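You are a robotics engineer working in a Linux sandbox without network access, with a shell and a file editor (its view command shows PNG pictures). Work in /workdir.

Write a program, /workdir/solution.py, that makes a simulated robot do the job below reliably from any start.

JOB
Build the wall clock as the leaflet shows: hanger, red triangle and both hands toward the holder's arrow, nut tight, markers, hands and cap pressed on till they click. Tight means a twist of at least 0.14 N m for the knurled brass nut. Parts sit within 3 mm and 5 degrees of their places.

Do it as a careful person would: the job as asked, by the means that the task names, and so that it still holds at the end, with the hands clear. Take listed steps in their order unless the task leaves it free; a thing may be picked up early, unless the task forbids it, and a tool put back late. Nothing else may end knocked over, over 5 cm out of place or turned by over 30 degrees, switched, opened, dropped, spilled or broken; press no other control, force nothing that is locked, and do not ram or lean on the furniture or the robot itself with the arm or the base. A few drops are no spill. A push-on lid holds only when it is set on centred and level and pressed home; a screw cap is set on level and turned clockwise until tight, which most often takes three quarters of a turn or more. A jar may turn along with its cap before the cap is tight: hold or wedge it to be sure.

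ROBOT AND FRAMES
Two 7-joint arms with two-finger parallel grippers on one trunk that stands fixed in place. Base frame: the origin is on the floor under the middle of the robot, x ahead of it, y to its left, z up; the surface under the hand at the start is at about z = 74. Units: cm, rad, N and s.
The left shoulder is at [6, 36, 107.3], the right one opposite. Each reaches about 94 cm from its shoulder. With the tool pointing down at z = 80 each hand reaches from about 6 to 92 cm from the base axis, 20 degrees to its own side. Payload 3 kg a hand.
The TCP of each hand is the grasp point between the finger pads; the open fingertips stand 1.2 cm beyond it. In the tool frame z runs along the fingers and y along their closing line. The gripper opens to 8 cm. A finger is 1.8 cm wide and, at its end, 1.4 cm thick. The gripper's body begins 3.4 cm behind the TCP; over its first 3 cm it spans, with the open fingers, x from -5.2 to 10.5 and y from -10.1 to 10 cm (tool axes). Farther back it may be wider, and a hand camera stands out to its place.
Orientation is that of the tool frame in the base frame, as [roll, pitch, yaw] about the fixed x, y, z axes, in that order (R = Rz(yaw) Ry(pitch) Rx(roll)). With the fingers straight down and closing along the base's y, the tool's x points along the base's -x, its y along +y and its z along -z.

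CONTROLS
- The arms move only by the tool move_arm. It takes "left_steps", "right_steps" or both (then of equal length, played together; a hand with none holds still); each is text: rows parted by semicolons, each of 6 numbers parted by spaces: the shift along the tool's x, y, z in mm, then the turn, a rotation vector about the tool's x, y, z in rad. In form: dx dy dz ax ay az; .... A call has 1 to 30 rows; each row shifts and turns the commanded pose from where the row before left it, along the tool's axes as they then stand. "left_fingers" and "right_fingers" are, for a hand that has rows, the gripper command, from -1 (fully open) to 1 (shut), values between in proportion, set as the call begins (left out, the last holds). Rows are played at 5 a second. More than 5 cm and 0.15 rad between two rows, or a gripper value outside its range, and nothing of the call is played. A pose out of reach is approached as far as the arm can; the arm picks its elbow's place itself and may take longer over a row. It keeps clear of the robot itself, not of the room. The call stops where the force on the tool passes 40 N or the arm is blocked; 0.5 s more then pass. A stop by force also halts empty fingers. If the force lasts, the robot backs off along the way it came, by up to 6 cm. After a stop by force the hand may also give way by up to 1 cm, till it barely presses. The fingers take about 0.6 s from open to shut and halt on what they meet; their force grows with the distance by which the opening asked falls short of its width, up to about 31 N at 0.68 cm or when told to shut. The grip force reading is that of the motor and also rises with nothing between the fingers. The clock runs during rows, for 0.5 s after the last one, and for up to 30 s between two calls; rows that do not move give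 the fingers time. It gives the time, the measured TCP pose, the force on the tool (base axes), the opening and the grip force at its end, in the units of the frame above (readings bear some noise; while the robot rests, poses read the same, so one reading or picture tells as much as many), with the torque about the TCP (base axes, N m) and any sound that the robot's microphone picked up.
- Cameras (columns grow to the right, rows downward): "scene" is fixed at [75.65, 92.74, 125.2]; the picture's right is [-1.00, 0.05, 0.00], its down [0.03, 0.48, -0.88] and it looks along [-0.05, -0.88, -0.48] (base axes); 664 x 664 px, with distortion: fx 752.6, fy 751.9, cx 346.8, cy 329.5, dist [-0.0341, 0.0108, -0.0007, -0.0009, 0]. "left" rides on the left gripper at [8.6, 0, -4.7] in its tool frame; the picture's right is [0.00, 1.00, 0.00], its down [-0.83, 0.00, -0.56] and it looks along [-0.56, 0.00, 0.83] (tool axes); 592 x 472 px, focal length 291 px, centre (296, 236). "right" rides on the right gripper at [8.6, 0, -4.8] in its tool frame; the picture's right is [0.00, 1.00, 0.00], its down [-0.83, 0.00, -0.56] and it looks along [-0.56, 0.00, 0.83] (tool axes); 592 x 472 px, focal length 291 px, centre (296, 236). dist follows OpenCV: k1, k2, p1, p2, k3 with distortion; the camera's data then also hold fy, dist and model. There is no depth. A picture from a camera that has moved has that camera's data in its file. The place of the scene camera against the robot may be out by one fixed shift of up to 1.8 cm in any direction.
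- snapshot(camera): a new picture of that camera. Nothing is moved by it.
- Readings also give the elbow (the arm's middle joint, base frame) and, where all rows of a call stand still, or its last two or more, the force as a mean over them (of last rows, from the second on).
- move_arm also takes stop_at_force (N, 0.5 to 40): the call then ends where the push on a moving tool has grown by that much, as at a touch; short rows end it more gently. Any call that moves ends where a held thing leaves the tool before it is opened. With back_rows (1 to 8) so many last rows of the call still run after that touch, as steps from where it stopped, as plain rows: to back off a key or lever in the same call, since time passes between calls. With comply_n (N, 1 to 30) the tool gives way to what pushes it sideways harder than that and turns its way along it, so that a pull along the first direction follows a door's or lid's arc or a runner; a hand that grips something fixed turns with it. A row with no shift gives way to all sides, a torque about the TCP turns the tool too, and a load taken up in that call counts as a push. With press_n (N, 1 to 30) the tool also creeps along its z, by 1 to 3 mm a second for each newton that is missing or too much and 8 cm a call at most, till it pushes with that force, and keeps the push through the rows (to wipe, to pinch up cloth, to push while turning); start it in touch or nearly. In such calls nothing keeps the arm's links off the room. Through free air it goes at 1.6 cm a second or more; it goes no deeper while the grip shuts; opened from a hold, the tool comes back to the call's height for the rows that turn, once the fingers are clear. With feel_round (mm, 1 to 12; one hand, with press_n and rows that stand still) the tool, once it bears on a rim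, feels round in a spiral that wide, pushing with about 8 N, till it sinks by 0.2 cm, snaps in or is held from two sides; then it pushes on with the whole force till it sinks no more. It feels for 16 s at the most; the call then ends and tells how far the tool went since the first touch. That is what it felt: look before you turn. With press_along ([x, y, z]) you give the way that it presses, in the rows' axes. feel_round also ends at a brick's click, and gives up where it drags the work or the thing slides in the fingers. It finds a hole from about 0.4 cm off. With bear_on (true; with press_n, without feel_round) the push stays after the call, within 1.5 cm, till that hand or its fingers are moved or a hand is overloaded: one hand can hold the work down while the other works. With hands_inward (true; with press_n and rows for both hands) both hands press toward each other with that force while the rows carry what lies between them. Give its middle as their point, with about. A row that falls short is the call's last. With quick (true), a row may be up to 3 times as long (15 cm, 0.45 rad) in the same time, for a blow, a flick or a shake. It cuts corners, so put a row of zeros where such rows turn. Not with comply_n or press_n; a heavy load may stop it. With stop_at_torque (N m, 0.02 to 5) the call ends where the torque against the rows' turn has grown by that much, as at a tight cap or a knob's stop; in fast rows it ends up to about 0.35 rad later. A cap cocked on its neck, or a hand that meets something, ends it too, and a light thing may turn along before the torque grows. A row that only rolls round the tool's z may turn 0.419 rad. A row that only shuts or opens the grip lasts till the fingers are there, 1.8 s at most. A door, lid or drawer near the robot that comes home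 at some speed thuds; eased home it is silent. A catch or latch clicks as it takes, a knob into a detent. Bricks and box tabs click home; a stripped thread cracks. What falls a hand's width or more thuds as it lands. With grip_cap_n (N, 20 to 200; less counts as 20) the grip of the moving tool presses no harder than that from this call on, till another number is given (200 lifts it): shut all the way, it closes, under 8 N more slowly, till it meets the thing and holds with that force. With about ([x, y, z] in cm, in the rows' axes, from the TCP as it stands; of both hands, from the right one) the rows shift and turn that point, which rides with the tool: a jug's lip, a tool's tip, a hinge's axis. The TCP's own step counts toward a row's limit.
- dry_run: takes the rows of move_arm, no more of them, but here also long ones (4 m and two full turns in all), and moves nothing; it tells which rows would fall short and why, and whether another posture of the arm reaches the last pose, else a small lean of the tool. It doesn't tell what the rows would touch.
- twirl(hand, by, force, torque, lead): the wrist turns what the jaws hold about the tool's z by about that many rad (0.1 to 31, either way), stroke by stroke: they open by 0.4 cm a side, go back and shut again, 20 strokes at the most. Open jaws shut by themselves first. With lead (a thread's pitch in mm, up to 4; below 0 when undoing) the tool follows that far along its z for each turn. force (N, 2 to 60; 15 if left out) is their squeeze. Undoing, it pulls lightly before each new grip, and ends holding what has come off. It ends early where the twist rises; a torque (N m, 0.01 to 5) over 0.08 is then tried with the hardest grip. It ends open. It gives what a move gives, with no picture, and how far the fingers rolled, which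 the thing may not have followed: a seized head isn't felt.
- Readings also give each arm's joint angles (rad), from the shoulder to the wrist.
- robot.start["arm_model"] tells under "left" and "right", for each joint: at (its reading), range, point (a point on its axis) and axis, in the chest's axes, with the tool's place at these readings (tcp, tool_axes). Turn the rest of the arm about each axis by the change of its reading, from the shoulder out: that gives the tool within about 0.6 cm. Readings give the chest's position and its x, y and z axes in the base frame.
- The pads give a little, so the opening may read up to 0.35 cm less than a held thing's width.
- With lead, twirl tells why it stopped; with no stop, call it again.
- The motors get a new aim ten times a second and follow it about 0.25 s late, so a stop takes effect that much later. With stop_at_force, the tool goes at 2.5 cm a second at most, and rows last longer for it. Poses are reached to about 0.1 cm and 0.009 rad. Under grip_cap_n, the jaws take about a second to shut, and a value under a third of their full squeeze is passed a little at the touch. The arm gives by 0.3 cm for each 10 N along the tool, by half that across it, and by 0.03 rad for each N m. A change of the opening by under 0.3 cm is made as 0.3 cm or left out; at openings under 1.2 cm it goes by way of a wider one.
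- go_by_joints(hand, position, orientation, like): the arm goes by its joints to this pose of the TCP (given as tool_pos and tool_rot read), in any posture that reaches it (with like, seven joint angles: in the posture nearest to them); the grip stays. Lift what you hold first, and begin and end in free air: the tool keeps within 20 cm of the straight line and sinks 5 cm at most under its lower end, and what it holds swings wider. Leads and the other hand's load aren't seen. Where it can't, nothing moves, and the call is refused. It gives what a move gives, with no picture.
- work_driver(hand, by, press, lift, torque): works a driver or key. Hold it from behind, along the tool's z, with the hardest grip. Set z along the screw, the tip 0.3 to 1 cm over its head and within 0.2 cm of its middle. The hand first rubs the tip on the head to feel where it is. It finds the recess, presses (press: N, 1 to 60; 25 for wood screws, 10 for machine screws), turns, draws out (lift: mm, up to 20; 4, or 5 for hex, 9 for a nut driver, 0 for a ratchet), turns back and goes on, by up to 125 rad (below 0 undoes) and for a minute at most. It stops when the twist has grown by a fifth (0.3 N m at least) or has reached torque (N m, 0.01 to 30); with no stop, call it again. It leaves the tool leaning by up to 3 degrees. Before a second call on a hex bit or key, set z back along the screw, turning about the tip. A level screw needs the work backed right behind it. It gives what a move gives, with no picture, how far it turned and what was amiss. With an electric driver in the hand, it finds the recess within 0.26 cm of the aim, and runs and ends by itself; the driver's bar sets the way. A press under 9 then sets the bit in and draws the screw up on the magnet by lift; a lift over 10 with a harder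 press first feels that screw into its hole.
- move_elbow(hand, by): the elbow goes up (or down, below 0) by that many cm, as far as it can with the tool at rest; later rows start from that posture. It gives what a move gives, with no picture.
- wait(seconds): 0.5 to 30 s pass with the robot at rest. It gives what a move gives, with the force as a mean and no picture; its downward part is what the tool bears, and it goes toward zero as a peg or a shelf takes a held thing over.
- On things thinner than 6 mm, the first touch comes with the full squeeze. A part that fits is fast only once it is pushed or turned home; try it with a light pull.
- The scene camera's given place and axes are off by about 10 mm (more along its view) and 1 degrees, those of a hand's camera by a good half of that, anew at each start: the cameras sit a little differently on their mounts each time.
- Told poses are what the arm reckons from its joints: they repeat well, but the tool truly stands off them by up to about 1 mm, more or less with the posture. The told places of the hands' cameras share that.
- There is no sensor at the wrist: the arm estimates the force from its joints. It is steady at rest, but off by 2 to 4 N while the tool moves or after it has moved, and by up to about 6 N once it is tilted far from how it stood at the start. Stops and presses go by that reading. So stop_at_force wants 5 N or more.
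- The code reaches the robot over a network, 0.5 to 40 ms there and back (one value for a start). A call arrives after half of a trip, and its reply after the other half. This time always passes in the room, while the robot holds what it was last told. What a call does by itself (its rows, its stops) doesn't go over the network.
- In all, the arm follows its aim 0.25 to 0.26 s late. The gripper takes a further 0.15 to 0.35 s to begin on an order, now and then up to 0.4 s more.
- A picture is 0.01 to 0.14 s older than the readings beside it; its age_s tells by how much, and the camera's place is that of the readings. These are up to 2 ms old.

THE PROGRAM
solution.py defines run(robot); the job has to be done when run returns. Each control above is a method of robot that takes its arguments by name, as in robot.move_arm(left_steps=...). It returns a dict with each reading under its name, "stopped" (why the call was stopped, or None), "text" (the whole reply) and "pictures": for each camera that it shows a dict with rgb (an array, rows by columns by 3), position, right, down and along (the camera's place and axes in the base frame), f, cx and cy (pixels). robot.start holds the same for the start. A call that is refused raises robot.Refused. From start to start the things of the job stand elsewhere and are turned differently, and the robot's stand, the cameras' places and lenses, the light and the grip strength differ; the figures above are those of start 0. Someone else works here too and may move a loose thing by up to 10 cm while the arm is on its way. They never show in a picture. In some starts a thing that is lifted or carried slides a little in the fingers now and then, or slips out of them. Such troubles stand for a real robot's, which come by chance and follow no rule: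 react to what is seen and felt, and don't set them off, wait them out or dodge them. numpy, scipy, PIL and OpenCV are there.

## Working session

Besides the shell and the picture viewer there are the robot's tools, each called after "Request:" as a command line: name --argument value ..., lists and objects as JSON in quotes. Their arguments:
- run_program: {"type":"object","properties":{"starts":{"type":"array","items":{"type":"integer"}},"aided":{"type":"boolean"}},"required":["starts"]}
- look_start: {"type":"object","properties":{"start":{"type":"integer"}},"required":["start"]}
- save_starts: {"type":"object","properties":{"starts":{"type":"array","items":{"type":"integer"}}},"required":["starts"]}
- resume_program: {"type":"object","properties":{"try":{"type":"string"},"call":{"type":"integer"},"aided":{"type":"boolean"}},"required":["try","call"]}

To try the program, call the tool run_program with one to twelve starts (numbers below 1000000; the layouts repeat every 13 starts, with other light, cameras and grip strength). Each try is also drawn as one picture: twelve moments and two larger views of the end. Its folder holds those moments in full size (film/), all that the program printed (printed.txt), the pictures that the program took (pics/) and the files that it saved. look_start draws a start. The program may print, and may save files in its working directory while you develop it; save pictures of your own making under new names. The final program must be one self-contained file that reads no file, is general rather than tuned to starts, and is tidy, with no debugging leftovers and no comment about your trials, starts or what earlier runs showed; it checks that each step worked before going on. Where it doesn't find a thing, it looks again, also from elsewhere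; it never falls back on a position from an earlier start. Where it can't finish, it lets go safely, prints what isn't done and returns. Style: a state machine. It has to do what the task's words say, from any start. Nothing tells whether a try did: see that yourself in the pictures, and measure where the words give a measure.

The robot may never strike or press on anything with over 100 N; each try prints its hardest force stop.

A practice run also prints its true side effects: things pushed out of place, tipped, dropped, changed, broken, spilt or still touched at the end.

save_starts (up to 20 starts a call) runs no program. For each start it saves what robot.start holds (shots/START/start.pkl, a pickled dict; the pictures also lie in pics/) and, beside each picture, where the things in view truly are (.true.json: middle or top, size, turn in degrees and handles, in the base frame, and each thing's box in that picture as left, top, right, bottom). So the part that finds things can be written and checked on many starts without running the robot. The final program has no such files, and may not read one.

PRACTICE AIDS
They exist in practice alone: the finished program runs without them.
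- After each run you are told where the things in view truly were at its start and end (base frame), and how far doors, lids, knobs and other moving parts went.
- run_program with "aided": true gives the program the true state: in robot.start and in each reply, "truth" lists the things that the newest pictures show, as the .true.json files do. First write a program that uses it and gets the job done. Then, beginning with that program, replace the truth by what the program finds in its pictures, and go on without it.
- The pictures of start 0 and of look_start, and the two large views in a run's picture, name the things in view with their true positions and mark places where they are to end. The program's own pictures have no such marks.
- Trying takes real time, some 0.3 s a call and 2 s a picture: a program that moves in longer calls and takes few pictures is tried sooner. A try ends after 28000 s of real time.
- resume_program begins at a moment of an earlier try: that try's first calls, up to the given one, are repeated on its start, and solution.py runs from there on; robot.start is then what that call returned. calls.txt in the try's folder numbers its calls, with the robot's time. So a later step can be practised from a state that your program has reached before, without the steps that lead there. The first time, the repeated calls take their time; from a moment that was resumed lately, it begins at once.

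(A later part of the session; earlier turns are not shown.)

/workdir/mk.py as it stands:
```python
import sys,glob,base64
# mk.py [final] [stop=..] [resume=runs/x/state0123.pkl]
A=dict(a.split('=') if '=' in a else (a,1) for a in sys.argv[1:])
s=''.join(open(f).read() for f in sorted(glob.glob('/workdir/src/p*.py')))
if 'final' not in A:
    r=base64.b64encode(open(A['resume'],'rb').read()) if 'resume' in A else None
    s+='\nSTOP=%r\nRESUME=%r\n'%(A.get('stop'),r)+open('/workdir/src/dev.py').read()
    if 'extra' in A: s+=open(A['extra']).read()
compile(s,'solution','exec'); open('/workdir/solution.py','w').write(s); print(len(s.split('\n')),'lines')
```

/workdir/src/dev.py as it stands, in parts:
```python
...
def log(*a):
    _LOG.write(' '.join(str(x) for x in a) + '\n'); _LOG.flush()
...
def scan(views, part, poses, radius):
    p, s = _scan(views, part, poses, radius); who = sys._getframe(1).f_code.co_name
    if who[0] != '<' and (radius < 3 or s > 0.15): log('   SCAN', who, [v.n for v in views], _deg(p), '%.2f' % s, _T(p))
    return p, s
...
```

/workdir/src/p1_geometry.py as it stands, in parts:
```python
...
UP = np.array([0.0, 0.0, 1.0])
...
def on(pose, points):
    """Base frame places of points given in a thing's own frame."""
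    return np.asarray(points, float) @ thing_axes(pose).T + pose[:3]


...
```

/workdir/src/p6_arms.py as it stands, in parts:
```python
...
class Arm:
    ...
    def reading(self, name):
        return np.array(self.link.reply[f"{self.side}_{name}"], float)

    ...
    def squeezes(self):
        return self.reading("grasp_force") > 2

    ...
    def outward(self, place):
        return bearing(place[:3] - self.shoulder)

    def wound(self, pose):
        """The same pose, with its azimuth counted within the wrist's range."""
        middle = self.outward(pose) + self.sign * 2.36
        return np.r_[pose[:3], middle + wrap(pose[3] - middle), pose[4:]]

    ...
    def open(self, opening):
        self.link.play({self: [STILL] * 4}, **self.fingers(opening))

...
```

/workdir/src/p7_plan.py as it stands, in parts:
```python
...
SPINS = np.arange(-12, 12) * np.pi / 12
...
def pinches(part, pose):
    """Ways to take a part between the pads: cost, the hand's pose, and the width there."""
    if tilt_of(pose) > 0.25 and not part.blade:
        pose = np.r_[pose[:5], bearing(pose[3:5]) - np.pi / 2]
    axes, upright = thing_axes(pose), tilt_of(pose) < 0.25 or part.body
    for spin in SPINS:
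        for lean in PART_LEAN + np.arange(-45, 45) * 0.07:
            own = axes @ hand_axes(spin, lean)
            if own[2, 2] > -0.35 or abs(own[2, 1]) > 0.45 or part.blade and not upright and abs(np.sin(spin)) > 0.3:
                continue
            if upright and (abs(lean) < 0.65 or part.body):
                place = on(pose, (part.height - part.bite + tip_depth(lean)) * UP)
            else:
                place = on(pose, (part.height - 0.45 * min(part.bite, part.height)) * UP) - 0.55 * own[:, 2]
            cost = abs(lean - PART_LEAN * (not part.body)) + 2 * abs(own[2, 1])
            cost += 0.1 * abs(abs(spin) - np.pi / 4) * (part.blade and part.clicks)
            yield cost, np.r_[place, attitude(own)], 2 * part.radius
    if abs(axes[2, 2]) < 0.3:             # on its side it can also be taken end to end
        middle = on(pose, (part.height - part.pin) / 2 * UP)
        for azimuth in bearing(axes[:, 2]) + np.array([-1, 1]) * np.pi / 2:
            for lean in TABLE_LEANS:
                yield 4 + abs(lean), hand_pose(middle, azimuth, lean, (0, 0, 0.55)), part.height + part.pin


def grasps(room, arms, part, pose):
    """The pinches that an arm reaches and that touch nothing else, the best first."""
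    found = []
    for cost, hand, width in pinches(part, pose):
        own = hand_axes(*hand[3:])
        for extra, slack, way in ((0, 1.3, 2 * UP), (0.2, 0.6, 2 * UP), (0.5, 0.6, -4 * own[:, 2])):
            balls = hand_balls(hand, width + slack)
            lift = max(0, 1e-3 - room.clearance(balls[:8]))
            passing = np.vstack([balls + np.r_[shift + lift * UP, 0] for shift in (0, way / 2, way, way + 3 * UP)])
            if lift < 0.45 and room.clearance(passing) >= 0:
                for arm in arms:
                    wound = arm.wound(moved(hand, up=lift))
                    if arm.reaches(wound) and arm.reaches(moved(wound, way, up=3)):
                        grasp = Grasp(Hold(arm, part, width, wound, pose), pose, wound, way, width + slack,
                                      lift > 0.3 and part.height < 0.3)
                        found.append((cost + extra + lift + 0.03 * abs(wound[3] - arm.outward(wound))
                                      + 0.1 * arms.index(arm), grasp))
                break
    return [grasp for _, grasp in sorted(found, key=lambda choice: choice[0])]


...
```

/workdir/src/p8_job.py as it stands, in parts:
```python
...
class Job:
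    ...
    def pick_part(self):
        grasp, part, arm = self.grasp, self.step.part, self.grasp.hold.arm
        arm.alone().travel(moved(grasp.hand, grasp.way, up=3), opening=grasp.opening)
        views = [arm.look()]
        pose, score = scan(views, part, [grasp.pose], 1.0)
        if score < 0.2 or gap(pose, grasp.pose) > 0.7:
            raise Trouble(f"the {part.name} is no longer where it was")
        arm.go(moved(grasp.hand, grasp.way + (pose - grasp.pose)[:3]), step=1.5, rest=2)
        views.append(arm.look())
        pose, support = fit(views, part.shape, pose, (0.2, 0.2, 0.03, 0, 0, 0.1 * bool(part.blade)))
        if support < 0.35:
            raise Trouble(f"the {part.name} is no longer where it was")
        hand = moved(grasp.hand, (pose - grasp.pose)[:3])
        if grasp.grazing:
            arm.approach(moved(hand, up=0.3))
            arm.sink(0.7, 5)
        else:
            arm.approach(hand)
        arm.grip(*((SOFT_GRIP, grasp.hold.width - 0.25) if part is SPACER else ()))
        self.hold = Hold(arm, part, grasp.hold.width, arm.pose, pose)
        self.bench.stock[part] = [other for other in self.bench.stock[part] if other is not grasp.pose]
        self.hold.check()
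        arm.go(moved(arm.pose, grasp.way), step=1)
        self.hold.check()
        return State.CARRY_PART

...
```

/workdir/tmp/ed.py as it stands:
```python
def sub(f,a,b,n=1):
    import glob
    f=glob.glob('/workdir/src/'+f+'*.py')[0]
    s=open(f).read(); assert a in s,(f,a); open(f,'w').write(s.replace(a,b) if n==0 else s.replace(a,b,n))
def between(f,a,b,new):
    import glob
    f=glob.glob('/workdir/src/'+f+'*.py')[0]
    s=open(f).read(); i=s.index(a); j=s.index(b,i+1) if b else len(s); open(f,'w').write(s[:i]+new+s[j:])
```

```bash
    start=pickle.load(open('/workdir/shots/0/start.pkl','rb')); Refused=KeyError
    def dry_run(s,**k): return {}
job=Job(R()); b=job.bench
Arm.alone=lambda s:s
b.holder=level((74.27,14.98,.87)); b.dial=b.stand=level((63.3,42.1,7),0.1)
b.trays={BOARD:level((80.5,-16.6,.8),-1.6),BLOCK:level((64.6,-15.5,1.4),-1.74)}
for p in SMALL_PARTS: b.stock[p]=[level(q,b.trays[p.tray][5]) for q in on(b.trays[p.tray],p.slots)]
def t(part,pose,holes=None):
    t0=time.time(); seats={h:b.seat(part,h) for h in holes or part.holes[:1]}; room=b.room(without=pose)
    try: g=choose_grasp(room,job.arms if part is MOVEMENT else job.arms[::-1],part,pose,seats)
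    except Trouble as e: print(e); return
    pl=next(placements(room,g.hold,seats),None)
    print(part.name,g.hold.arm.side,deg(g.hand).round(1),'after %.2f'%g.hold.lean,'op %.1f'%g.opening,g.way.round(1),pl and (pl[0],deg(pl[1]).round(1)),'%.1fs'%(time.time()-t0))
    if pl is None:
        t0=time.time(); h=resting_place(room,g.hold); print('    relay',deg(h).round(1),'tilt %.2f'%tilt_of(g.hold.pose_at(h)),'%.1fs'%(time.time()-t0))
for x,y,yaw in ((80.4,40.3,-22),(88.9,35.9,-14),(83.4,43.1,16),(86.3,35.2,-55),(93.1,28.3,-14)): t(MOVEMENT,level((x,y,0),np.radians(yaw+90)))
b.movement=b.seat(MOVEMENT)
t(SPACER,b.stock[SPACER][0]); t(SPACER,level((66,9,.87))); b.stock[SPACER]=[]
b.dial=level((73.02,14.98,4.3)); b.dial_on=True
for p in SMALL_PARTS[1:]: t(p,b.stock[p][0])
t(WASHER,level((72,-2,0)))
b.fitted=[(NUT,None)]+[(GOLD,h) for h in GOLD_HOLES]
for pl in ((72,-2,0),(65.5,8,.87),(70,12,4.3)):
    P=resting_poses(WHITE,np.array(pl,float))
    for k in (1,2,26,32,38,44,50): print(deg(P[k]).round(1),end=' '); t(WHITE,P[k],(7,5,8))
E
```

```text
2106 lines
movement left [80.4 40.3  4.4 38.   0.  -0. ] after 0.00 op 2.1 [0. 0. 2.] (None, array([ 73. ,  15. ,   5.7, -30. ,   0. ,   0. ])) 0.7s
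movement left [88.9 35.9  4.6  1.  16.  -0. ] after 0.28 op 2.1 [0. 0. 2.] (None, array([ 73. ,  15. ,   5.8, 285. ,  16. ,   0. ])) 0.5s
movement left [83.4 43.1  4.4  1.   0.  -0. ] after 0.00 op 2.1 [0. 0. 2.] (None, array([ 73. ,  15. ,   5.7, 255. ,   0. ,   0. ])) 0.6s
movement left [86.3 35.2  4.5  5.   4.  -0. ] after 0.07 op 2.1 [0. 0. 2.] (None, array([ 73. ,  15. ,   5.7, -30. ,   4. ,   0. ])) 0.5s
movement left [93.1 28.3  4.6  1.  36.1 -0. ] after 0.63 op 2.1 [0. 0. 2.] (None, array([ 73. ,  15. ,   5.8, 285. ,  36.1,   0. ])) 0.5s
red spacer right [83.5 -7.7  2.7 13.3 20.1 -0. ] after 0.35 op 4.1 [0. 0. 2.] (None, array([73. , 15. ,  5. , 37.3, 20.1,  0. ])) 0.6s
red spacer right [66.   9.   2.2 30.  20.1 -0. ] after 0.35 op 4.1 [0. 0. 2.] (None, array([73. , 15. ,  5.3, 37.3, 20.1,  0. ])) 0.5s
washer right [ 83.3 -13.7   2.6  13.3  20.1  -0. ] after 0.35 op 3.4 [0. 0. 2.] (None, array([73. , 15. ,  5.8, 37.3, 20.1,  0. ])) 0.7s
nut right [ 83.2 -19.7   2.3  13.3  20.1  -0. ] after 0.35 op 3.5 [0. 0. 2.] (None, array([73. , 15. ,  6.5, 37.3, 20.1,  0. ])) 0.5s
gold marker left [ 64.2  -4.8   3.  -39.7  20.1  -0. ] after 0.35 op 3.2 [0. 0. 2.] (0, array([ 80.8,  15. ,   6.4, -15.7,  20.1,   0. ])) 0.8s
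white marker left [ 62.8 -13.1   3.  -39.7  20.1  -0. ] after 0.35 op 2.6 [0. 0. 2.] (1, array([ 79.8,  18.9,   6.4, -13.1,  20.1,   0. ])) 0.8s
hour hand right [ 78.   -6.5   2.3 -46.7  20.1  -0. ] after 0.35 op 2.7 [0. 0. 2.] (None, array([73. , 15. ,  7.4, 45. , 20.1,  0. ])) 0.5s
minute hand right [ 77.7 -17.5   2.3 -46.7  20.1  -0. ] after 0.35 op 2.7 [0. 0. 2.] (None, array([73. , 15. ,  8.7, 45. , 20.1,  0. ])) 0.5s
cap right [ 83.  -25.7   2.4  13.3  20.1  -0. ] after 0.35 op 2.6 [0. 0. 2.] (None, array([73. , 15. ,  9. , 37.3, 20.1,  0. ])) 0.7s
washer right [72.  -2.   1.4 30.  20.1 -0. ] after 0.35 op 3.4 [0. 0. 2.] (None, array([73. , 15. ,  6.2, 37.3, 20.1,  0. ])) 0.6s
[72.  -2.   0.8  0.   0.   0. ] white marker right [72.  -2.   2.4 30.  20.1 -0. ] after 0.35 op 2.6 [0. 0. 2.] (7, array([66.3, 11.1,  6.4, 38. , 20.1,  0. ])) 0.9s
[71.6 -2.   0.5  0.  55.   0. ] white marker right [ 72.3  -2.1   1.8  11.8 -13.6  12.6] after 0.70 op 2.6 [0. 0. 2.] (7, array([65.8, 10.7,  6.1, 38. , 40.1,  0. ])) 0.3s
[71.5 -2.   0.6  0.  90.   0. ] white marker right [ 71.6  -2.    1.3 -90.   -1.6   0. ] after 0.76 op 3.0 [0. 0. 2.] None 0.2s
    relay [  59.8  -33.     1.4 -180.   -21.6    0. ] tilt 1.57 0.2s
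[ 72.   -2.5   0.6 -90.    0.   90. ] white marker left [72.  -1.8  1.3 90.   2.2 -0. ] after 1.61 op 2.6 [0. 0. 2.] None 0.2s
    relay [ 60.   30.    1.5 240.1  48.1   0. ] tilt 0.77 0.1s
[ 72.5  -2.    0.6  -0.  -90.  180. ] white marker right [ 72.4  -2.    1.3 -90.   -1.6   0. ] after 1.48 op 3.0 [0. 0. 2.] None 0.2s
    relay [  60.3  -33.     1.4 -180.    28.2    0. ] tilt 1.57 0.2s
[ 72.   -1.5   0.6  90.   -0.  -90. ] white marker right [ 72.   -2.5   1.4 -90.  -29.8   0. ] after 1.05 op 2.6 [0. 0. 2.] (7, array([65.7, 10.6,  5.7, 38. , 60.2,  0. ])) 0.2s
[ 72.   -2.    1.   -0.  179.9   0. ] white marker right [72.1 -1.9  1.3 45.  -7.5 -0. ] after 3.01 op 2.6 [0. 0. 2.] None 0.4s
    relay [  63.2  -33.     1.4 -180.    38.2    0. ] tilt 2.34 0.2s
[65.5  8.   1.6  0.   0.   0. ] white marker right [65.2  7.8  2.7 30.  40.1 -0. ] after 0.70 op 1.9 [-2.2 -1.3  3.1] (7, array([66. , 10.9,  5.9, 38. , 40.1,  0. ])) 0.9s
[65.1  8.   1.4  0.  55.   0. ] the white marker can't be reached
[65.   8.   1.5  0.  90.   0. ] the white marker can't be reached
[ 65.5   7.5   1.5 -90.    0.   90. ] the white marker can't be reached
[ 66.    8.    1.5  -0.  -90.  180. ] white marker right [64.9  8.   2.2  0.  53.9 -0. ] after -0.63 op 1.9 [-3.2  0.   2.4] None 0.2s
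    relay [  59.4  -33.     1.9 -180.   -31.5    0. ] tilt 0.08 0.1s
[ 65.5   8.5   1.5  90.   -0.  -90. ] the white marker can't be reached
[ 65.5   8.    1.9  -0.  179.9   0. ] white marker right [  65.4    7.9    2.2 -135.    -7.6    0. ] after 3.01 op 1.9 [-0.4 -0.4  4. ] None 0.4s
    relay [  63.2  -33.     1.4 -180.    38.2    0. ] tilt 2.34 0.2s
[70. 12.  5.  0.  0.  0.] white marker right [70.  12.   6.7 30.  20.1 -0. ] after 0.35 op 2.6 [0. 0. 2.] (7, array([66.3, 11.1,  6.4, 38. , 20.1,  0. ])) 0.7s
[69.6 12.   4.8  0.  55.   0. ] white marker left [ 70.4  12.    5.7   0.  -22.9  -0. ] after 0.56 op 2.6 [0. 0. 2.] (7, array([ 66. ,  11.2,   5.9, -22.5,  32.1,   0. ])) 0.2s
[69.5 12.   5.   0.  90.   0. ] white marker left [ 70.4  12.    5.7   0.  -21.8  -0. ] after 1.19 op 2.6 [0. 0. 2.] (5, array([ 65.6,  19.1,   5.7, -15.9,  68.2,   0. ])) 0.2s
[ 70.   11.5   5.  -90.    0.   90. ] white marker left [ 70.   12.4   5.7  90.  -21.8  -0. ] after 1.19 op 2.6 [0. 0. 2.] (5, array([ 65.6,  19.1,   5.7, -15.9,  68.2,   0. ])) 0.2s
[ 70.5  12.    5.   -0.  -90.  180. ] white marker right [  69.4   12.     5.6 -180.   -53.9    0. ] after 0.63 op 2.6 [0. 0. 2.] (7, array([65.7, 10.7,  5.9, 38. , 36.1,  0. ])) 0.2s
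[ 70.   12.5   5.   90.   -0.  -90. ] white marker right [ 70.   11.4   5.6 -90.  -53.9   0. ] after 0.63 op 2.6 [0. 0. 2.] (7, array([65.7, 10.7,  5.9, 38. , 36.1,  0. ])) 0.2s
[ 70.   12.    5.3  -0.  179.9   0. ] white marker right [ 70.   11.9   5.6 -75.   -7.5   0.1] after 3.01 op 2.6 [0. 0. 2.] None 0.4s
    relay [  63.2  -33.     1.4 -180.    38.2    0. ] tilt 2.34 0.2s
```

```bash
cd /workdir && python - <<'E'
exec(open('/workdir/tmp/ed.py').read())
sub('p7','''    for spin in SPINS:
        for lean in PART''','''    waist = part.height / 2 + (part.height / 2 - 0.45 * min(part.bite, part.height)) * np.sign(axes[2, 2] + 0.5)
    for spin in SPINS if abs(axes[2, 2]) > 0.9 else np.arange(-36, 36) * np.pi / 36:
        for lean in PART''')
sub('p7','on(pose, (part.height - 0.45 * min(part.bite, part.height)) * UP)','on(pose, waist * UP)')
sub('p7','''                        found.append((cost + extra + lift + 0.03 * abs(wound[3] - arm.outward(wound))
                                      + 0.1 * arms.index(arm), grasp))''','''                        twist = arm.sign * (wound[3] - arm.outward(wound)) - np.pi / 2 * bool(part.body)
                        found.append((cost + extra + lift + 0.03 * abs(twist) + 0.1 * arms.index(arm), grasp))''')
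E
python mk.py; cat > tmp/st.sh <<'E'
#!/bin/bash
# st.sh run  : states and prints of a run
for d in /workdir/runs/$1*; do echo "== $d $(grep STATE $d/log.txt | tail -1)"; grep -n "PRINT\|Error\|SHORT\|thud\|left the" $d/log.txt | cut -c1-${2:-170}; done
E
chmod +x tmp/st.sh
```

```text
2107 lines
```

Request:
run_program --starts '[17]' --aided true

```text
start 17: the program ran to its end; ended at 1135 s after 724 calls; force stops 0; side effects: none; picture: runs/030_start17/film.png
truly, at the start (base frame, cm): clock movement middle [84.4, 42.8, 77.4], turned -38.0 degrees; red rubber spacer middle [80.0, -9.6, 75.8], turned -80.0 degrees; blue resin dial middle [64.9, 35.5, 80.5], turned -94.0 degrees; steel washer middle [81.1, -15.5, 75.7], turned -80.0 degrees; knurled brass nut middle [82.2, -21.4, 75.2], turned -80.0 degrees; large gold marker middle [59.4, -5.5, 75.6], turned -86.0 degrees; large gold marker middle [59.6, -9.7, 75.6], turned -86.0 degrees; large gold marker middle [63.8, -5.3, 75.6], turned -86.0 degrees; large gold marker middle [64.0, -9.5, 75.6], turned -86.0 degrees; small white marker middle [59.9, -13.9, 75.6], turned -86.0 degrees; small white marker middle [60.1, -18.1, 75.6], turned -86.0 degrees; small white marker middle [60.4, -22.3, 75.6], turned -86.0 degrees; small white marker middle [60.7, -26.5, 75.6], turned -86.0 degrees; small white marker middle [64.3, -13.7, 75.6], turned -86.0 degrees; small white marker middle [64.5, -17.8, 75.6], turned -86.0 degrees; small white marker middle [64.8, -22.0, 75.6], turned -86.0 degrees
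truly, at the end (base frame, cm): blue resin dial middle [73.0, 15.0, 77.8], turned -91.0 degrees; knurled brass nut middle [73.0, 15.0, 78.9], turned -88.0 degrees; large gold marker middle [80.8, 14.9, 78.5], turned -60.0 degrees; large gold marker middle [72.9, 7.2, 78.5], turned -85.0 degrees; large gold marker middle [73.1, 22.8, 78.5], turned -55.0 degrees; large gold marker middle [65.2, 15.1, 78.5], turned -62.0 degrees; small white marker middle [79.8, 18.8, 78.5], turned -57.0 degrees; small white marker middle [79.7, 11.0, 78.5], turned -63.0 degrees; small white marker middle [76.8, 8.1, 78.5], turned -72.0 degrees; small white marker middle [66.3, 18.9, 78.5], turned -47.0 degrees; small white marker middle [76.9, 21.7, 78.5], turned -55.0 degrees; small white marker middle [69.1, 21.8, 78.5], turned -61.0 degrees; small white marker middle [69.0, 8.3, 78.5], turned -69.0 degrees; small white marker middle [66.1, 11.1, 78.5], turned -51.0 degrees; short hour hand middle [74.9, 15.0, 79.8], turned -91.0 degrees; long minute hand middle [75.9, 14.9, 80.7], turned -91.0 degrees
red spacer: the red spacer is not in the fingers
dial: the hands were stopped: stopped in row 6 (left hand): the force on the tool changed by as much as was asked; the commanded pose now lies on the 
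dial: the hands were stopped: stopped in row 6 (left hand): the force on the tool changed by as much as was asked; the commanded pose now lies on the 
dial: the hands were stopped: stopped in row 6 (left hand): the force on the tool changed by as much as was asked; the commanded pose now lies on the 
the clock is built
```

```bash
cd /workdir && L=runs/030_start17/log.txt; sed -n '/STATE find_part movement/,/STATE lift_dial/p' $L | grep -v "LOOK\|  err" | cut -c1-200 | head -110
```

```text
STATE find_part movement call 46 t 67.8
   #47 r 20 [ 49.97 -49.9   28.17] F [-1.9 -1.4 -1.2] tz 0.0 op 8.01 0.1
   #48 l 29 [59.45 34.02 35.17] F [ 1.7  0.2 -0.1] tz 0.11 op 7.98 0.1 left=-1.0
   FIT find_dial [22] [64.84 35.38  7.05 -0.02  0.18 -4.06] d [-0.01 -0.02  0.05 -0.02  0.18  1.94] 0.95 T dial [64.9, 35.5, 80.5] -94.0 0
   #50 l 5 [59.45 34.03 35.28] F [0.1 1.1 0. ] tz 0.03 op 7.98 0.1 left=-1.0
   FIT find_movement [23] [ 83.73  41.71  -0.19   0.     0.   -38.32] d [ 0.02  0.06 -0.19  0.    0.   -5.32] 1.00 T movement [84.4, 42.8, 77.4] -38.0 0
   #52 l 12 [79.24 41.43 15.61] F [ 1.1 -0.3 -0.7] tz 0.19 op 7.98 0.0 left=-1.0
   #54 l 13 [85.85 44.75 15.89] F [ 0.4 -1.4  1.4] tz -0.07 op 7.98 0.0 left=-1.0
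   SCAN find_stray [24, 25] [83.65 41.71  0.    0.    0.   52.14] 0.67 T movement [84.4, 42.8, 77.4] -38.0 0
   MEAS [24, 25] [83.67 41.75  0.    0.    0.   51.72] d [ 0.02  0.04  0.    0.    0.   -0.42] 0.98 T movement [84.4, 42.8, 77.4] -38.0 0
   #56 dry_run every row is in reach
   GRASP left [83.67 41.75  4.45 96.72  0.   -0.  ] lean after 0.00 w 0.79 2.09 [0. 0. 2.] cpu 0.4
STATE pick_part movement call 56 t 87.7
   #57 l 10 [83.65 41.73  9.4 ] F [0.8 0.1 3.1] tz -0.15 op 2.05 0.0 left=0.48
   SCAN pick_part [26] [83.67 41.75  0.    0.    0.   51.72] 0.78 T movement [84.4, 42.8, 77.4] -38.0 0
   #59 l 4 [83.69 41.8   6.49] F [ 1.2 -0.2  1.6] tz -0.14 op 2.05 0.1
   FIT pick_part [26, 27] [83.66 41.78  0.    0.    0.   51.8 ] d [-0.01  0.03  0.    0.    0.    0.09] 0.99 T movement [84.4, 42.8, 77.4] -38.0 0
   #61 l 7 [83.66 41.77  4.47] F [ 1. -1.  3.] tz -0.03 op 2.05 0.0 stop_at_force=12
   #62 l 8 [83.66 41.77  4.47] F [ 1.3 -0.8  3.1] tz -0.05 op 0.65 31.1 grip_cap_n=200 left=1.0
   #63 l 4 [83.61 41.73  6.48] F [ 1.4 -0.8  0.9] tz -0.06 op 0.65 31.5
STATE carry_part movement call 63 t 98.8
   #64 dry_run every row is in reach
   #65 l 24 [73.05 14.92  8.04] F [-0.6  0.3  1.7] tz 0.06 op 0.65 31.0
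   MOVED clock movement [74.3, 15.0, 80.9] -90.0 0
   MEAS [28] [73.11 14.94  3.57  0.2  -0.37  0.27] d [ 0.02  0.    0.    0.    0.   -0.02] 0.91 T movement [74.3, 15.0, 80.9] -90.0 0
   FIT sight [28] [74.23 14.96  0.9   0.    0.   -0.  ] d [-0.    0.03  0.03  0.    0.    0.  ] 1.00 T movement [74.3, 15.0, 80.9] -90.0 0
   #67 l 4 [72.89 14.94  6.69] F [-0.2 -0.7  1.4] tz 0.01 op 0.65 30.8
   MOVED clock movement [74.1, 15.0, 79.6] -90.0 0
   MEAS [29] [72.92 14.95  2.22 -0.03  0.29 -0.45] d [ 0.02  0.01  0.    0.    0.   -0.38] 0.70 T movement [74.1, 15.0, 79.6] -90.0 0
   FIT sight [29] [74.24 14.95  0.89  0.    0.   -0.  ] d [ 0.01 -0.    0.02  0.    0.    0.  ] 1.00 T movement [74.1, 15.0, 79.6] -90.0 0
   #69 l 3 [72.97 14.92  6.45] F [-0.1 -0.8  3.3] tz -0.1 op 0.65 30.7
STATE fit_part movement call 69 t 106.7
   #70 l 12 [73.01 14.94  5.36] F [1.6 0.2 3.9] tz 0.01 op 0.65 31.4 stop_at_force=6
   #71 l 4 [73.01 14.93  5.26] F [ 0.8 -0.2  1.3] tz -0.07 op 1.66 0.1 left=0.58
   #72 l 4 [73.   14.88  8.55] F [-1.4 -1.2  0.9] tz -0.06 op 1.66 0.1
STATE check_movement movement call 72 t 112.4
   #73 l 15 [68.69 16.32 13.13] F [ 0.1  0.3 -0.8] tz 0.1 op 8.01 0.1 left=-1.0
   MOVED clock movement [74.3, 15.0, 78.3] -90.0 0
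   #75 l 13 [74.59 16.08 13.78] F [ 0.8 -0.6  2.4] tz -0.09 op 8.01 0.1 left=-1.0
   FIT check_movement [30, 31] [73.05 14.91  0.92 -0.2   0.01  0.12] d [ 0.06 -0.04  0.   -0.2   0.01  0.12] 0.92 T movement [74.3, 15.0, 78.3] -90.0 0
STATE find_part red spacer call 76 t 119.1
   #77 l 17 [49.96 49.98 28.07] F [ 0.6 -1.2  2. ] tz -0.14 op 8.01 0.0
   #78 r 26 [61.39 -9.9  35.26] F [-1.6 -0.2  1.8] tz 0.11 op 8.01 0.1 right=-1.0
   FIT find_board [32] [ 78.84 -19.05   0.83   0.     0.   -79.72] d [-0.03  0.06  0.03  0.    0.    1.28] 1.00 
   SCAN find_stock [32] [ 79.94  -9.7    1.63   0.     0.   -79.72] 0.72 T spacer [80.0, -9.6, 75.8] -80.0 0
   SCAN find_stock [32] [ 81.01 -15.61   1.63   0.     0.   -79.72] 0.70 T washer [81.1, -15.5, 75.7] -80.0 0
   SCAN find_stock [32] [ 82.08 -21.51   0.83   0.     0.   -79.72] 0.75 T nut [82.2, -21.4, 75.2] -80.0 0
   SCAN find_stock [32] [ 74.35  -9.7    0.83   0.     0.   -79.72] 0.69 
   SCAN find_stock [32] [ 76.31 -20.52   0.83   0.     0.   -79.72] 0.66 
   SCAN find_stock [32] [ 83.15 -27.41   0.83   0.     0.   -79.72] 0.83 
   SCAN find_stock [32] [ 77.3  -28.83   1.63   0.     0.   100.28] 0.00 
   SCAN find_stock [32] [ 76.23 -22.93   1.63   0.     0.   100.28] 0.00 
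   SCAN find_stock [32] [ 75.16 -17.03   0.83   0.     0.   100.28] 0.00 
   SCAN find_stock [32] [ 83.47 -28.4    0.83   0.     0.   100.28] 0.00 
   SCAN find_stock [32] [ 81.22 -17.13   0.83   0.     0.   100.28] 0.02 T washer [81.1, -15.5, 75.7] -80.0 0
   SCAN find_stock [32] [ 74.09 -11.12   0.83   0.     0.   100.28] 0.00 
   FIT find_board [32] [ 62.12 -15.97   1.47   0.     0.   -86.62] d [-0.14 -0.11  0.07  0.    0.    0.38] 1.00 
   SCAN find_stock [32] [ 59.45  -5.76   1.47   0.     0.   -86.62] 0.68 T marker [59.4, -5.5, 75.6] -86.0 0
   SCAN find_stock [32] [ 63.7   -5.36   1.47   0.     0.   -86.62] 0.70 T marker [63.8, -5.3, 75.6] -86.0 0
   SCAN find_stock [32] [ 59.56  -9.81   1.47   0.     0.   -86.62] 0.72 T marker [59.6, -9.7, 75.6] -86.0 0
   SCAN find_stock [32] [ 63.95  -9.55   1.47   0.     0.   -86.62] 0.74 T marker [64.0, -9.5, 75.6] -86.0 0
   SCAN find_stock [32] [ 59.66 -14.     1.47   0.     0.   -86.62] 0.73 T marker [59.9, -13.9, 75.6] -86.0 0
   SCAN find_stock [32] [ 64.2  -13.89   1.47   0.     0.   -86.62] 0.74 T marker [64.3, -13.7, 75.6] -86.0 0
   SCAN find_stock [32] [ 59.91 -18.2    1.47   0.     0.   -86.62] 0.74 T marker [60.1, -18.1, 75.6] -86.0 0
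   SCAN find_stock [32] [ 64.3  -17.94   1.47   0.     0.   -86.62] 0.71 T marker [64.5, -17.8, 75.6] -86.0 0
   SCAN find_stock [32] [ 60.3  -22.53   1.47   0.     0.   -86.62] 0.64 T marker [60.4, -22.3, 75.6] -86.0 0
   SCAN find_stock [32] [ 64.69 -22.27   1.47   0.     0.   -86.62] 0.71 T marker [64.8, -22.0, 75.6] -86.0 0
   SCAN find_stock [32] [ 60.4  -26.73   1.47   0.     0.   -86.62] 0.61 T marker [60.7, -26.5, 75.6] -86.0 0
   SCAN find_stock [32] [ 64.94 -26.47   1.47   0.     0.   -86.62] 0.64 
   SCAN find_stock [32] [ 64.51 -26.76   1.47   0.     0.    93.38] 0.00 
   SCAN find_stock [32] [ 60.12 -27.01   1.47   0.     0.    93.38] 0.00 T marker [60.7, -26.5, 75.6] -86.0 0
   SCAN find_stock [32] [ 64.26 -22.56   1.47   0.     0.    93.38] 0.00 T marker [64.8, -22.0, 75.6] -86.0 0
   SCAN find_stock [32] [ 59.87 -22.82   1.47   0.     0.    93.38] 0.00 T marker [60.4, -22.3, 75.6] -86.0 0
   SCAN find_stock [32] [ 64.3  -17.94   1.47   0.     0.    93.38] 0.71 T marker [64.5, -17.8, 75.6] -86.0 0
   SCAN find_stock [32] [ 59.91 -18.2    1.47   0.     0.    93.38] 0.74 T marker [60.1, -18.1, 75.6] -86.0 0
   SCAN find_stock [32] [ 64.2  -13.89   1.47   0.     0.    93.38] 0.74 T marker [64.3, -13.7, 75.6] -86.0 0
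   SCAN find_stock [32] [ 59.66 -14.     1.47   0.     0.    93.38] 0.73 T marker [59.9, -13.9, 75.6] -86.0 0
   SCAN find_stock [32] [63.52 -9.99  1.47  0.    0.   93.38] 0.00 T marker [64.0, -9.5, 75.6] -86.0 0
   SCAN find_stock [32] [ 59.12 -10.24   1.47   0.     0.    93.38] 0.00 T marker [59.6, -9.7, 75.6] -86.0 0
   SCAN find_stock [32] [63.27 -5.79  1.47  0.    0.   93.38] 0.00 T marker [63.8, -5.3, 75.6] -86.0 0
   SCAN find_stock [32] [58.88 -6.05  1.47  0.    0.   93.38] 0.00 T marker [59.4, -5.5, 75.6] -86.0 0
   #80 dry_run every row is in reach
   GRASP right [79.94 -9.7   2.71 25.28 20.05 -0.  ] lean after 0.35 w 2.8 4.1 [0. 0. 2.] cpu 0.7
STATE pick_part red spacer call 80 t 128.8
   #81 r 13 [79.79 -9.68  7.51] F [-1.9 -0.1  1. ] tz 0.05 op 4.11 0.3 right=-0.02
   SCAN pick_part [33] [ 80.    -9.64   1.63   0.     0.   -79.72] 0.75 T spacer [80.0, -9.6, 75.8] -80.0 0
   #83 r 4 [80.   -9.6   4.72] F [-1.4 -0.4  0.2] tz 0.01 op 4.11 0.0
   FIT pick_part [33, 34] [ 80.01  -9.63   1.62   0.     0.   -79.72] d [ 0.01  0.01 -0.01  0.    0.    0.  ] 0.95 T spacer [80.0, -9.6, 75.8] -80.0 0
   #85 r 7 [79.99 -9.56  2.7 ] F [-3.3 -0.3  1. ] tz 0.1 op 4.11 0.1 stop_at_force=12
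   #86 r 8 [79.98 -9.56  2.7 ] F [-3.4 -0.2  1. ] tz 0.1 op 2.63 2.3 grip_cap_n=20 right=0.36
   #87 r 4 [79.92 -9.5   4.69] F [-1.7 -0.3  0.8] tz -0.04 op 2.63 2.4
STATE carry_part red spacer call 87 t 140.6
   #88 dry_run every row is in reach
   #89 r 20 [73.02 14.94 10.63] F [-1.7 -0.3  0. ] tz -0.1 op 2.63 2.6
   MOVED red rubber spacer [73.0, 15.0, 83.8] -68.0 2
   MEAS [35] [ 73.    14.91   9.55  -0.12   0.34 -67.6 ] d [-0.05  0.04  0.    0.    0.    0.  ] 0.84 T spacer [73.0, 15.0, 83.8] -68.0 2
   FIT sight [35] [73.08 14.92  0.9   0.    0.    0.08] d [ 0.03  0.01  0.    0.    0.   -0.04] 0.79 T spacer [73.0, 15.0, 83.8] -68.0 2
   #91 r 4 [73.13 14.93  9.23] F [-2.5 -0.1 -0.2] tz -0.13 op 2.63 1.6
   MOVED red rubber spacer [73.1, 15.0, 82.4] -68.0 2
PRINT red spacer: the red spacer is not in the fingers
STATE recover red spacer call 92 t 146.5
   #93 r 4 [73.13 14.94 13.17] F [-2.4 -1.7 -0.1] tz -0.16 op 2.63 2.3
STATE check_part red spacer call 93 t 147.8
   MOVED red rubber spacer [73.1, 15.0, 86.3] -68.0 2
   FIT sight [37] [73.05 14.93  0.9   0.    0.   -0.11] d [-0.03  0.01  0.    0.    0.   -0.18] 0.90 T spacer [73.1, 15.0, 86.3] -68.0 2
   SCAN find_on_seat [37] [72.93 14.8   2.9   0.    0.   -0.  ] 0.00 T spacer [73.1, 15.0, 86.3] -68.0 2
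   FIT find_on_seat [37] [72.84 14.79  3.16  0.13 -1.76 -0.  ] d [-0.09 -0.01  0.26  0.13 -1.76  0.  ] 0.26 T spacer [73.1, 15.0, 86.3] -68.0 2
   #95 r 7 [69.48 12.29 11.24] F [-1.9  0.4  1.5] tz 0.03 op 7.98 0.1 right=-1.0
   MOVED red rubber spacer [73.0, 14.9, 77.1] -49.0 0
   #97 r 13 [69.92 12.71 12.22] F [-1.1 -1.1 -0.3] tz -0.04 op 7.98 0.0 right=-1.0
```

```bash
cd /workdir && python - <<'E'
exec(open('/workdir/tmp/ed.py').read())
sub('dev',"if who[0] != '<' and (radius","if who != 'find_stock' and (radius")
sub('p8','grasp.hold.width - 0.25','grasp.hold.width - 0.38')
sub('p6','self.reading("grasp_force") > 2','self.reading("grasp_force") > 1.2')
E
L=runs/030_start17/log.txt; sed -n '/STATE lift_dial/,/STATE recover/p' $L | grep -v "LOOK\|  err" | cut -c1-170 | head -62; grep -h "STATE" $L | awk '{printf "%s:%s ", $2, $NF}' | cut -c1-1500
```

```text
STATE lift_dial dial call 98 t 153.7
   #99 r 23 [ 49.77 -49.92  27.69] F [-2.6 -1.2  0.5] tz -0.21 op 7.98 0.0
   #100 l 12 [59.55 33.97 35.17] F [ 1.9  0.  -1.1] tz -0.01 op 8.01 0.1 left=-1.0
   FIT find_dial [40] [64.88 35.36  7.06 -0.01  0.15 -4.05] d [-0.05  0.    0.06 -0.01  0.15  1.95] 0.95 T dial [64.9, 35.5, 80.5] -94.0 0
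   #102 l 14 [61.86 30.84 22.3 ] F [ 1.9 -0.1  2.3] tz -0.03 op 8.01 0.1
   FIT sight_dial [41] [64.9  35.42  7.07 -0.07 -0.06 -4.07] d [ 0.02 -0.02  0.01 -0.06 -0.2  -0.02] 0.97 T dial [64.9, 35.5, 80.5] -94.0 0
   #104 l 10 [49.97 49.95 28.  ] F [-2.2 -0.5  1.8] tz -0.1 op 8.01 0.1
   #105 r 24 [60.2  25.19 10.3 ] F [-2.1  0.2  1.9] tz -0.25 op 1.27 0.1 right=0.68
   FIT sight_dial [42] [64.91 35.44  7.09  0.11 -0.   -4.18] d [-0.01 -0.02  0.02  0.18  0.05 -0.11] 0.99 T dial [64.9, 35.5, 80.5] -94.0 0
   #107 r 12 [59.88 25.24  5.23] F [-2.6  0.9  0.9] tz -0.29 op 1.27 0.1 stop_at_force=12
   #108 l 27 [69.77 45.42 10.37] F [-0.5  1.   3.1] tz 0.03 op 6.01 0.0 left=-0.5
   FIT sight_dial [43] [64.92 35.42  7.09 -0.06  0.14 -4.09] d [ 0.02 -0.    0.02  0.01  0.19 -0.02] 1.00 T dial [64.9, 35.5, 80.5] -94.0 0
   #110 l 12 [69.75 45.24  5.28] F [-1.5 -1.2  4. ] tz 0.04 op 6.01 0.0 stop_at_force=12
   FIT sight_dial [44] [64.93 35.42  7.13 -0.22  0.21 -4.1 ] d [-0.   -0.01  0.06 -0.15  0.27 -0.03] 1.00 T dial [64.9, 35.5, 80.5] -94.0 0
   FIT sight_dial [45] [64.9  35.43  7.15  0.65 -0.12 -4.17] d [ 0.02 -0.02  0.08  0.72 -0.07 -0.1 ] 1.00 T dial [64.9, 35.5, 80.5] -94.0 0
   #113 l 6 [68.98 43.95  5.  ] F [-1.5 -0.3  3.8] tz 0.03 op 6.01 0.1
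   #113 r 6 [60.54 26.54  4.95] F [-2.4 -0.4  1. ] tz -0.07 op 1.27 0.1
STATE seat_dial dial call 113 t 189.6
   #114 l 9 [69.09 44.01  8.13] F [-0.1  1.7  1.2] tz 0.05 op 6.01 0.3
   #114 r 9 [60.63 26.57  8.16] F [-3.  -2.7 -1.3] tz -0.09 op 1.27 0.0
   MOVED blue resin dial [65.1, 35.8, 83.3] -94.0 2
   FIT sight_dial [46] [65.13 35.69  9.95  1.33 -0.61 -3.72] d [-0.01 -0.04 -0.05  1.33 -0.61  0.42] 0.99 T dial [65.1, 35.8, 83.3] -94.0 2
   FIT sight_dial [47] [65.11 35.72  9.97  1.88 -0.91 -3.81] d [ 0.08 -0.03 -0.03  1.88 -0.91  0.32] 0.98 T dial [65.1, 35.8, 83.3] -94.0 2
   #117 l 25 [76.69 23.53  8.25] F [-1.9  2.7  3.4] tz 0.02 op 6.03 0.6
   #117 r 25 [69.12  5.71  8.25] F [-2.6 -3.3 -0.7] tz -0.31 op 1.27 0.1
   MOVED blue resin dial [73.1, 15.1, 83.4] -91.0 2
   FIT sight_dial [48] [73.15 15.04 10.05  1.57 -0.89 -0.77] d [-0.14 -0.03  0.05  1.57 -0.89  0.36] 0.98 T dial [73.1, 15.1, 83.4] -91.0 2
   FIT sight_dial [49] [73.12 15.05 10.1   2.37 -1.24 -0.88] d [ 0.03 -0.03  0.1   2.37 -1.24  0.26] 0.95 T dial [73.1, 15.1, 83.4] -91.0 2
   #120 l 6 [76.7  23.43  7.29] F [0.7 1.5 2. ] tz 0.01 op 6.03 1.1 stop_at_force=14
   #120 r 6 [69.    5.67  7.68] F [-3.7 -3.6 -0.7] tz -0.15 op 1.27 0.2 stop_at_force=14
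   MOVED blue resin dial [73.1, 15.0, 82.7] -91.0 1
   FIT sight_dial [50] [73.1  14.99  9.26  0.31 -0.32 -1.22] d [ 0.04  0.02 -0.14  0.31 -0.32 -0.09] 0.97 T dial [73.1, 15.0, 82.7] -91.0 1
   FIT sight_dial [51] [73.09 14.99  9.29  0.81 -0.59 -1.35] d [ 0.15 -0.02 -0.11  0.81 -0.59 -0.22] 0.98 T dial [73.1, 15.0, 82.7] -91.0 1
   #123 l 4 [76.67 23.33  6.91] F [1.7 2.5 1. ] tz -0.03 op 6.03 0.4 stop_at_force=14
   #123 r 4 [69.05  5.52  7.4 ] F [-4.6 -3.3 -1.1] tz -0.19 op 1.27 0.1 stop_at_force=14
   FIT sight_dial [52] [73.08 14.85  8.93 -0.04 -0.32 -0.82] d [ 0.01 -0.02  0.03 -0.04 -0.32  0.31] 0.99 T dial [73.1, 14.9, 82.3] -91.0 0
   FIT sight_dial [53] [73.11 14.89  8.94  0.48 -0.51 -0.94] d [-0.05  0.    0.05  0.48 -0.51  0.19] 0.99 T dial [73.1, 14.9, 82.3] -91.0 0
   #126 l 8 [76.54 23.35  5.27] F [0.6 3.1 2.2] tz 0.06 op 6.03 1.0 stop_at_force=14
   #126 r 8 [68.96  5.52  5.97] F [-3.4 -3.  -0.9] tz -0.1 op 1.27 0.1 stop_at_force=14
   MOVED blue resin dial [73.0, 14.9, 80.8] -91.0 1
   FIT sight_dial [54] [72.97 14.91  7.4  -0.72 -0.11 -0.72] d [ 0.07 -0.04 -0.05 -0.72 -0.11  0.42] 1.00 T spacer [73.0, 14.9, 77.1] -49.0 0
   FIT sight_dial [55] [72.99 14.89  7.42 -0.25 -0.3  -0.84] d [-0.06  0.   -0.03 -0.25 -0.3   0.29] 0.99 T spacer [73.0, 14.9, 77.1] -49.0 0
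   #129 l 6 [76.75 23.25  4.36] F [-0.5  4.   1.4] tz 0.15 op 6.03 0.6 stop_at_force=14
   #129 r 6 [68.99  5.56  4.95] F [-3.5 -4.3 -0.8] tz -0.17 op 1.3 0.2 stop_at_force=14
   MOVED blue resin dial [73.1, 14.9, 79.8] -91.0 1
   FIT sight_dial [56] [73.11 14.89  6.46 -0.39 -0.35 -1.42] d [-0.04  0.01  0.06 -0.39 -0.35 -0.28] 0.99 T dial [73.1, 14.9, 79.8] -91.0 1
   FIT sight_dial [57] [73.1  14.87  6.49  0.07 -0.51 -1.52] d [ 0.04 -0.02  0.09  0.07 -0.51 -0.39] 1.00 T dial [73.1, 14.9, 79.8] -91.0 1
   #132 l 7 [76.78 23.28  3.86] F [-0.6  0.5  1.4] tz -0.03 op 6.01 0.7 stop_at_force=14 STOP stopped in row 6 (left hand): the force on the tool changed by as much as wa
   #132 r 7 [68.91  5.61  3.81] F [-3.  -2.5 -0.4] tz -0.16 op 1.27 0.0 stop_at_force=14 STOP stopped in row 6 (left hand): the force on the tool changed by as much as wa
PRINT dial: the hands were stopped: stopped in row 6 (left hand): the force on the tool changed by as much as was asked; the commanded pose now lies on the row's line, as
STATE recover dial call 132 t 207.3
STATE lift_dial dial call 174 t 248.9
   #175 r 25 [ 50.11 -50.03  27.57] F [-1.4  0.7 -0.2] tz -0.11 op 1.27 0.0
   #176 l 30 [61.4  36.2  31.13] F [ 1.4 -0.7 -0.4] tz 0.04 op 8.01 0.2 left=-1.0
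   #177 l 10 [59.48 34.09 35.24] F [-0.6  0.1 -2.8] tz 0.1 op 8.01 0.0 left=-1.0
   MOVED blue resin dial [65.4, 36.3, 80.5] -97.0 0
   FIT find_dial [82] [65.39 36.19  7.06 -0.14  0.19 -6.88] d [ 0.01 -0.05  0.06 -0.14  0.19  0.62] 0.94 T dial [65.4, 36.3, 80.5] -97.0 0
   #179 l 14 [62.27 31.59 22.25] F [ 3.5 -0.9  2.9] tz -0.12 op 8.01 0.0
   FIT sight_dial [83] [65.4  36.23  7.07 -0.06 -0.04 -6.9 ] d [ 0.02  0.04  0.01  0.08 -0.23 -0.01] 0.97 T dial [65.4, 36.3, 80.5] -97.0 0
   #181 l 10 [50.07 50.11 27.98] F [ 0.  -0.3  1.8] tz 0.02 op 8.01 0.1
   #182 r 24 [59.98 26.34 10.3 ] F [-2.2 -1.5  1.5] tz -0.09 op 1.27 0.1 right=0.68
   FIT sight_dial [84] [65.43 36.25  7.07  0.04 -0.01 -7.  ] d [ 0.01 -0.01  0.    0.09  0.03 -0.1 ] 1.00 T dial [65.4, 36.3, 80.5] -97.0 0
calibrate:0.0 find_part:67.8 pick_part:87.7 carry_part:98.8 fit_part:106.7 check_movement:112.4 find_part:119.1 pick_part:128.8 carry_part:140.6 recover:146.5 check_part:147.8 lift_dial:153.7 seat_dial:189.6 recover:207.3 seat_dial:207.3 recover:221.0 seat_dial:221.0 recover:234.4 put_back_dial:234.4 lift_dial:248.9 seat_dial:289.5 check_dial:312.7 find_part:319.4 pick_part:327.2 carry_part:340.2 fit_part:348.1 check_part:357.3 find_part:357.3 pick_part:357.3 carry_part:368.8 fit_part:377.7 check_part:386.9 run_down_nut:386.9 check_dial:486.3 turn_dial:488.0 check_dial:517.5 tighten_nut:524.3 find_part:576.1 pick_part:576.1 carry_part:588.3 fit_part:595.9 check_part:600.8 find_part:600.8 pick_part:600.8 carry_part:611.9 fit_part:619.9 check_part:625.2 find_part:625.2 pick_part:630.1 carry_part:641.5 fit_part:648.0 check_part:653.4 find_part:653.4 pick_part:653.4 carry_part:664.0 fit_part:670.9 check_part:676.2 press_markers:676.2 find_part:725.8 pick_part:725.8 carry_part:736.8 fit_part:745.5 check_part:750.9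 find_part:750.9 pick_part:750.9 carry_part:762.3 fit_part:771.0 check_part:776.2 find_part:776.2 pick_part:776.2 carry_part:787.5 fit_part:795.9 check_part:801.0 find_part:801.0 pick_part:806.4 carry_part:816.9 fit_part:825.4 check_part:830.7 find_part:830.7 pick_part:830.7 carry_part:842.2 fit_part:850.3 check_part:855.7 find_part:855.7 pick_part:855.7 carry_part:866.7 fit_part:874.4 check_part:879.8 find_part:879.8 pick_part:879.8 carry_part:890.8 fit_part:900.7 check_
```

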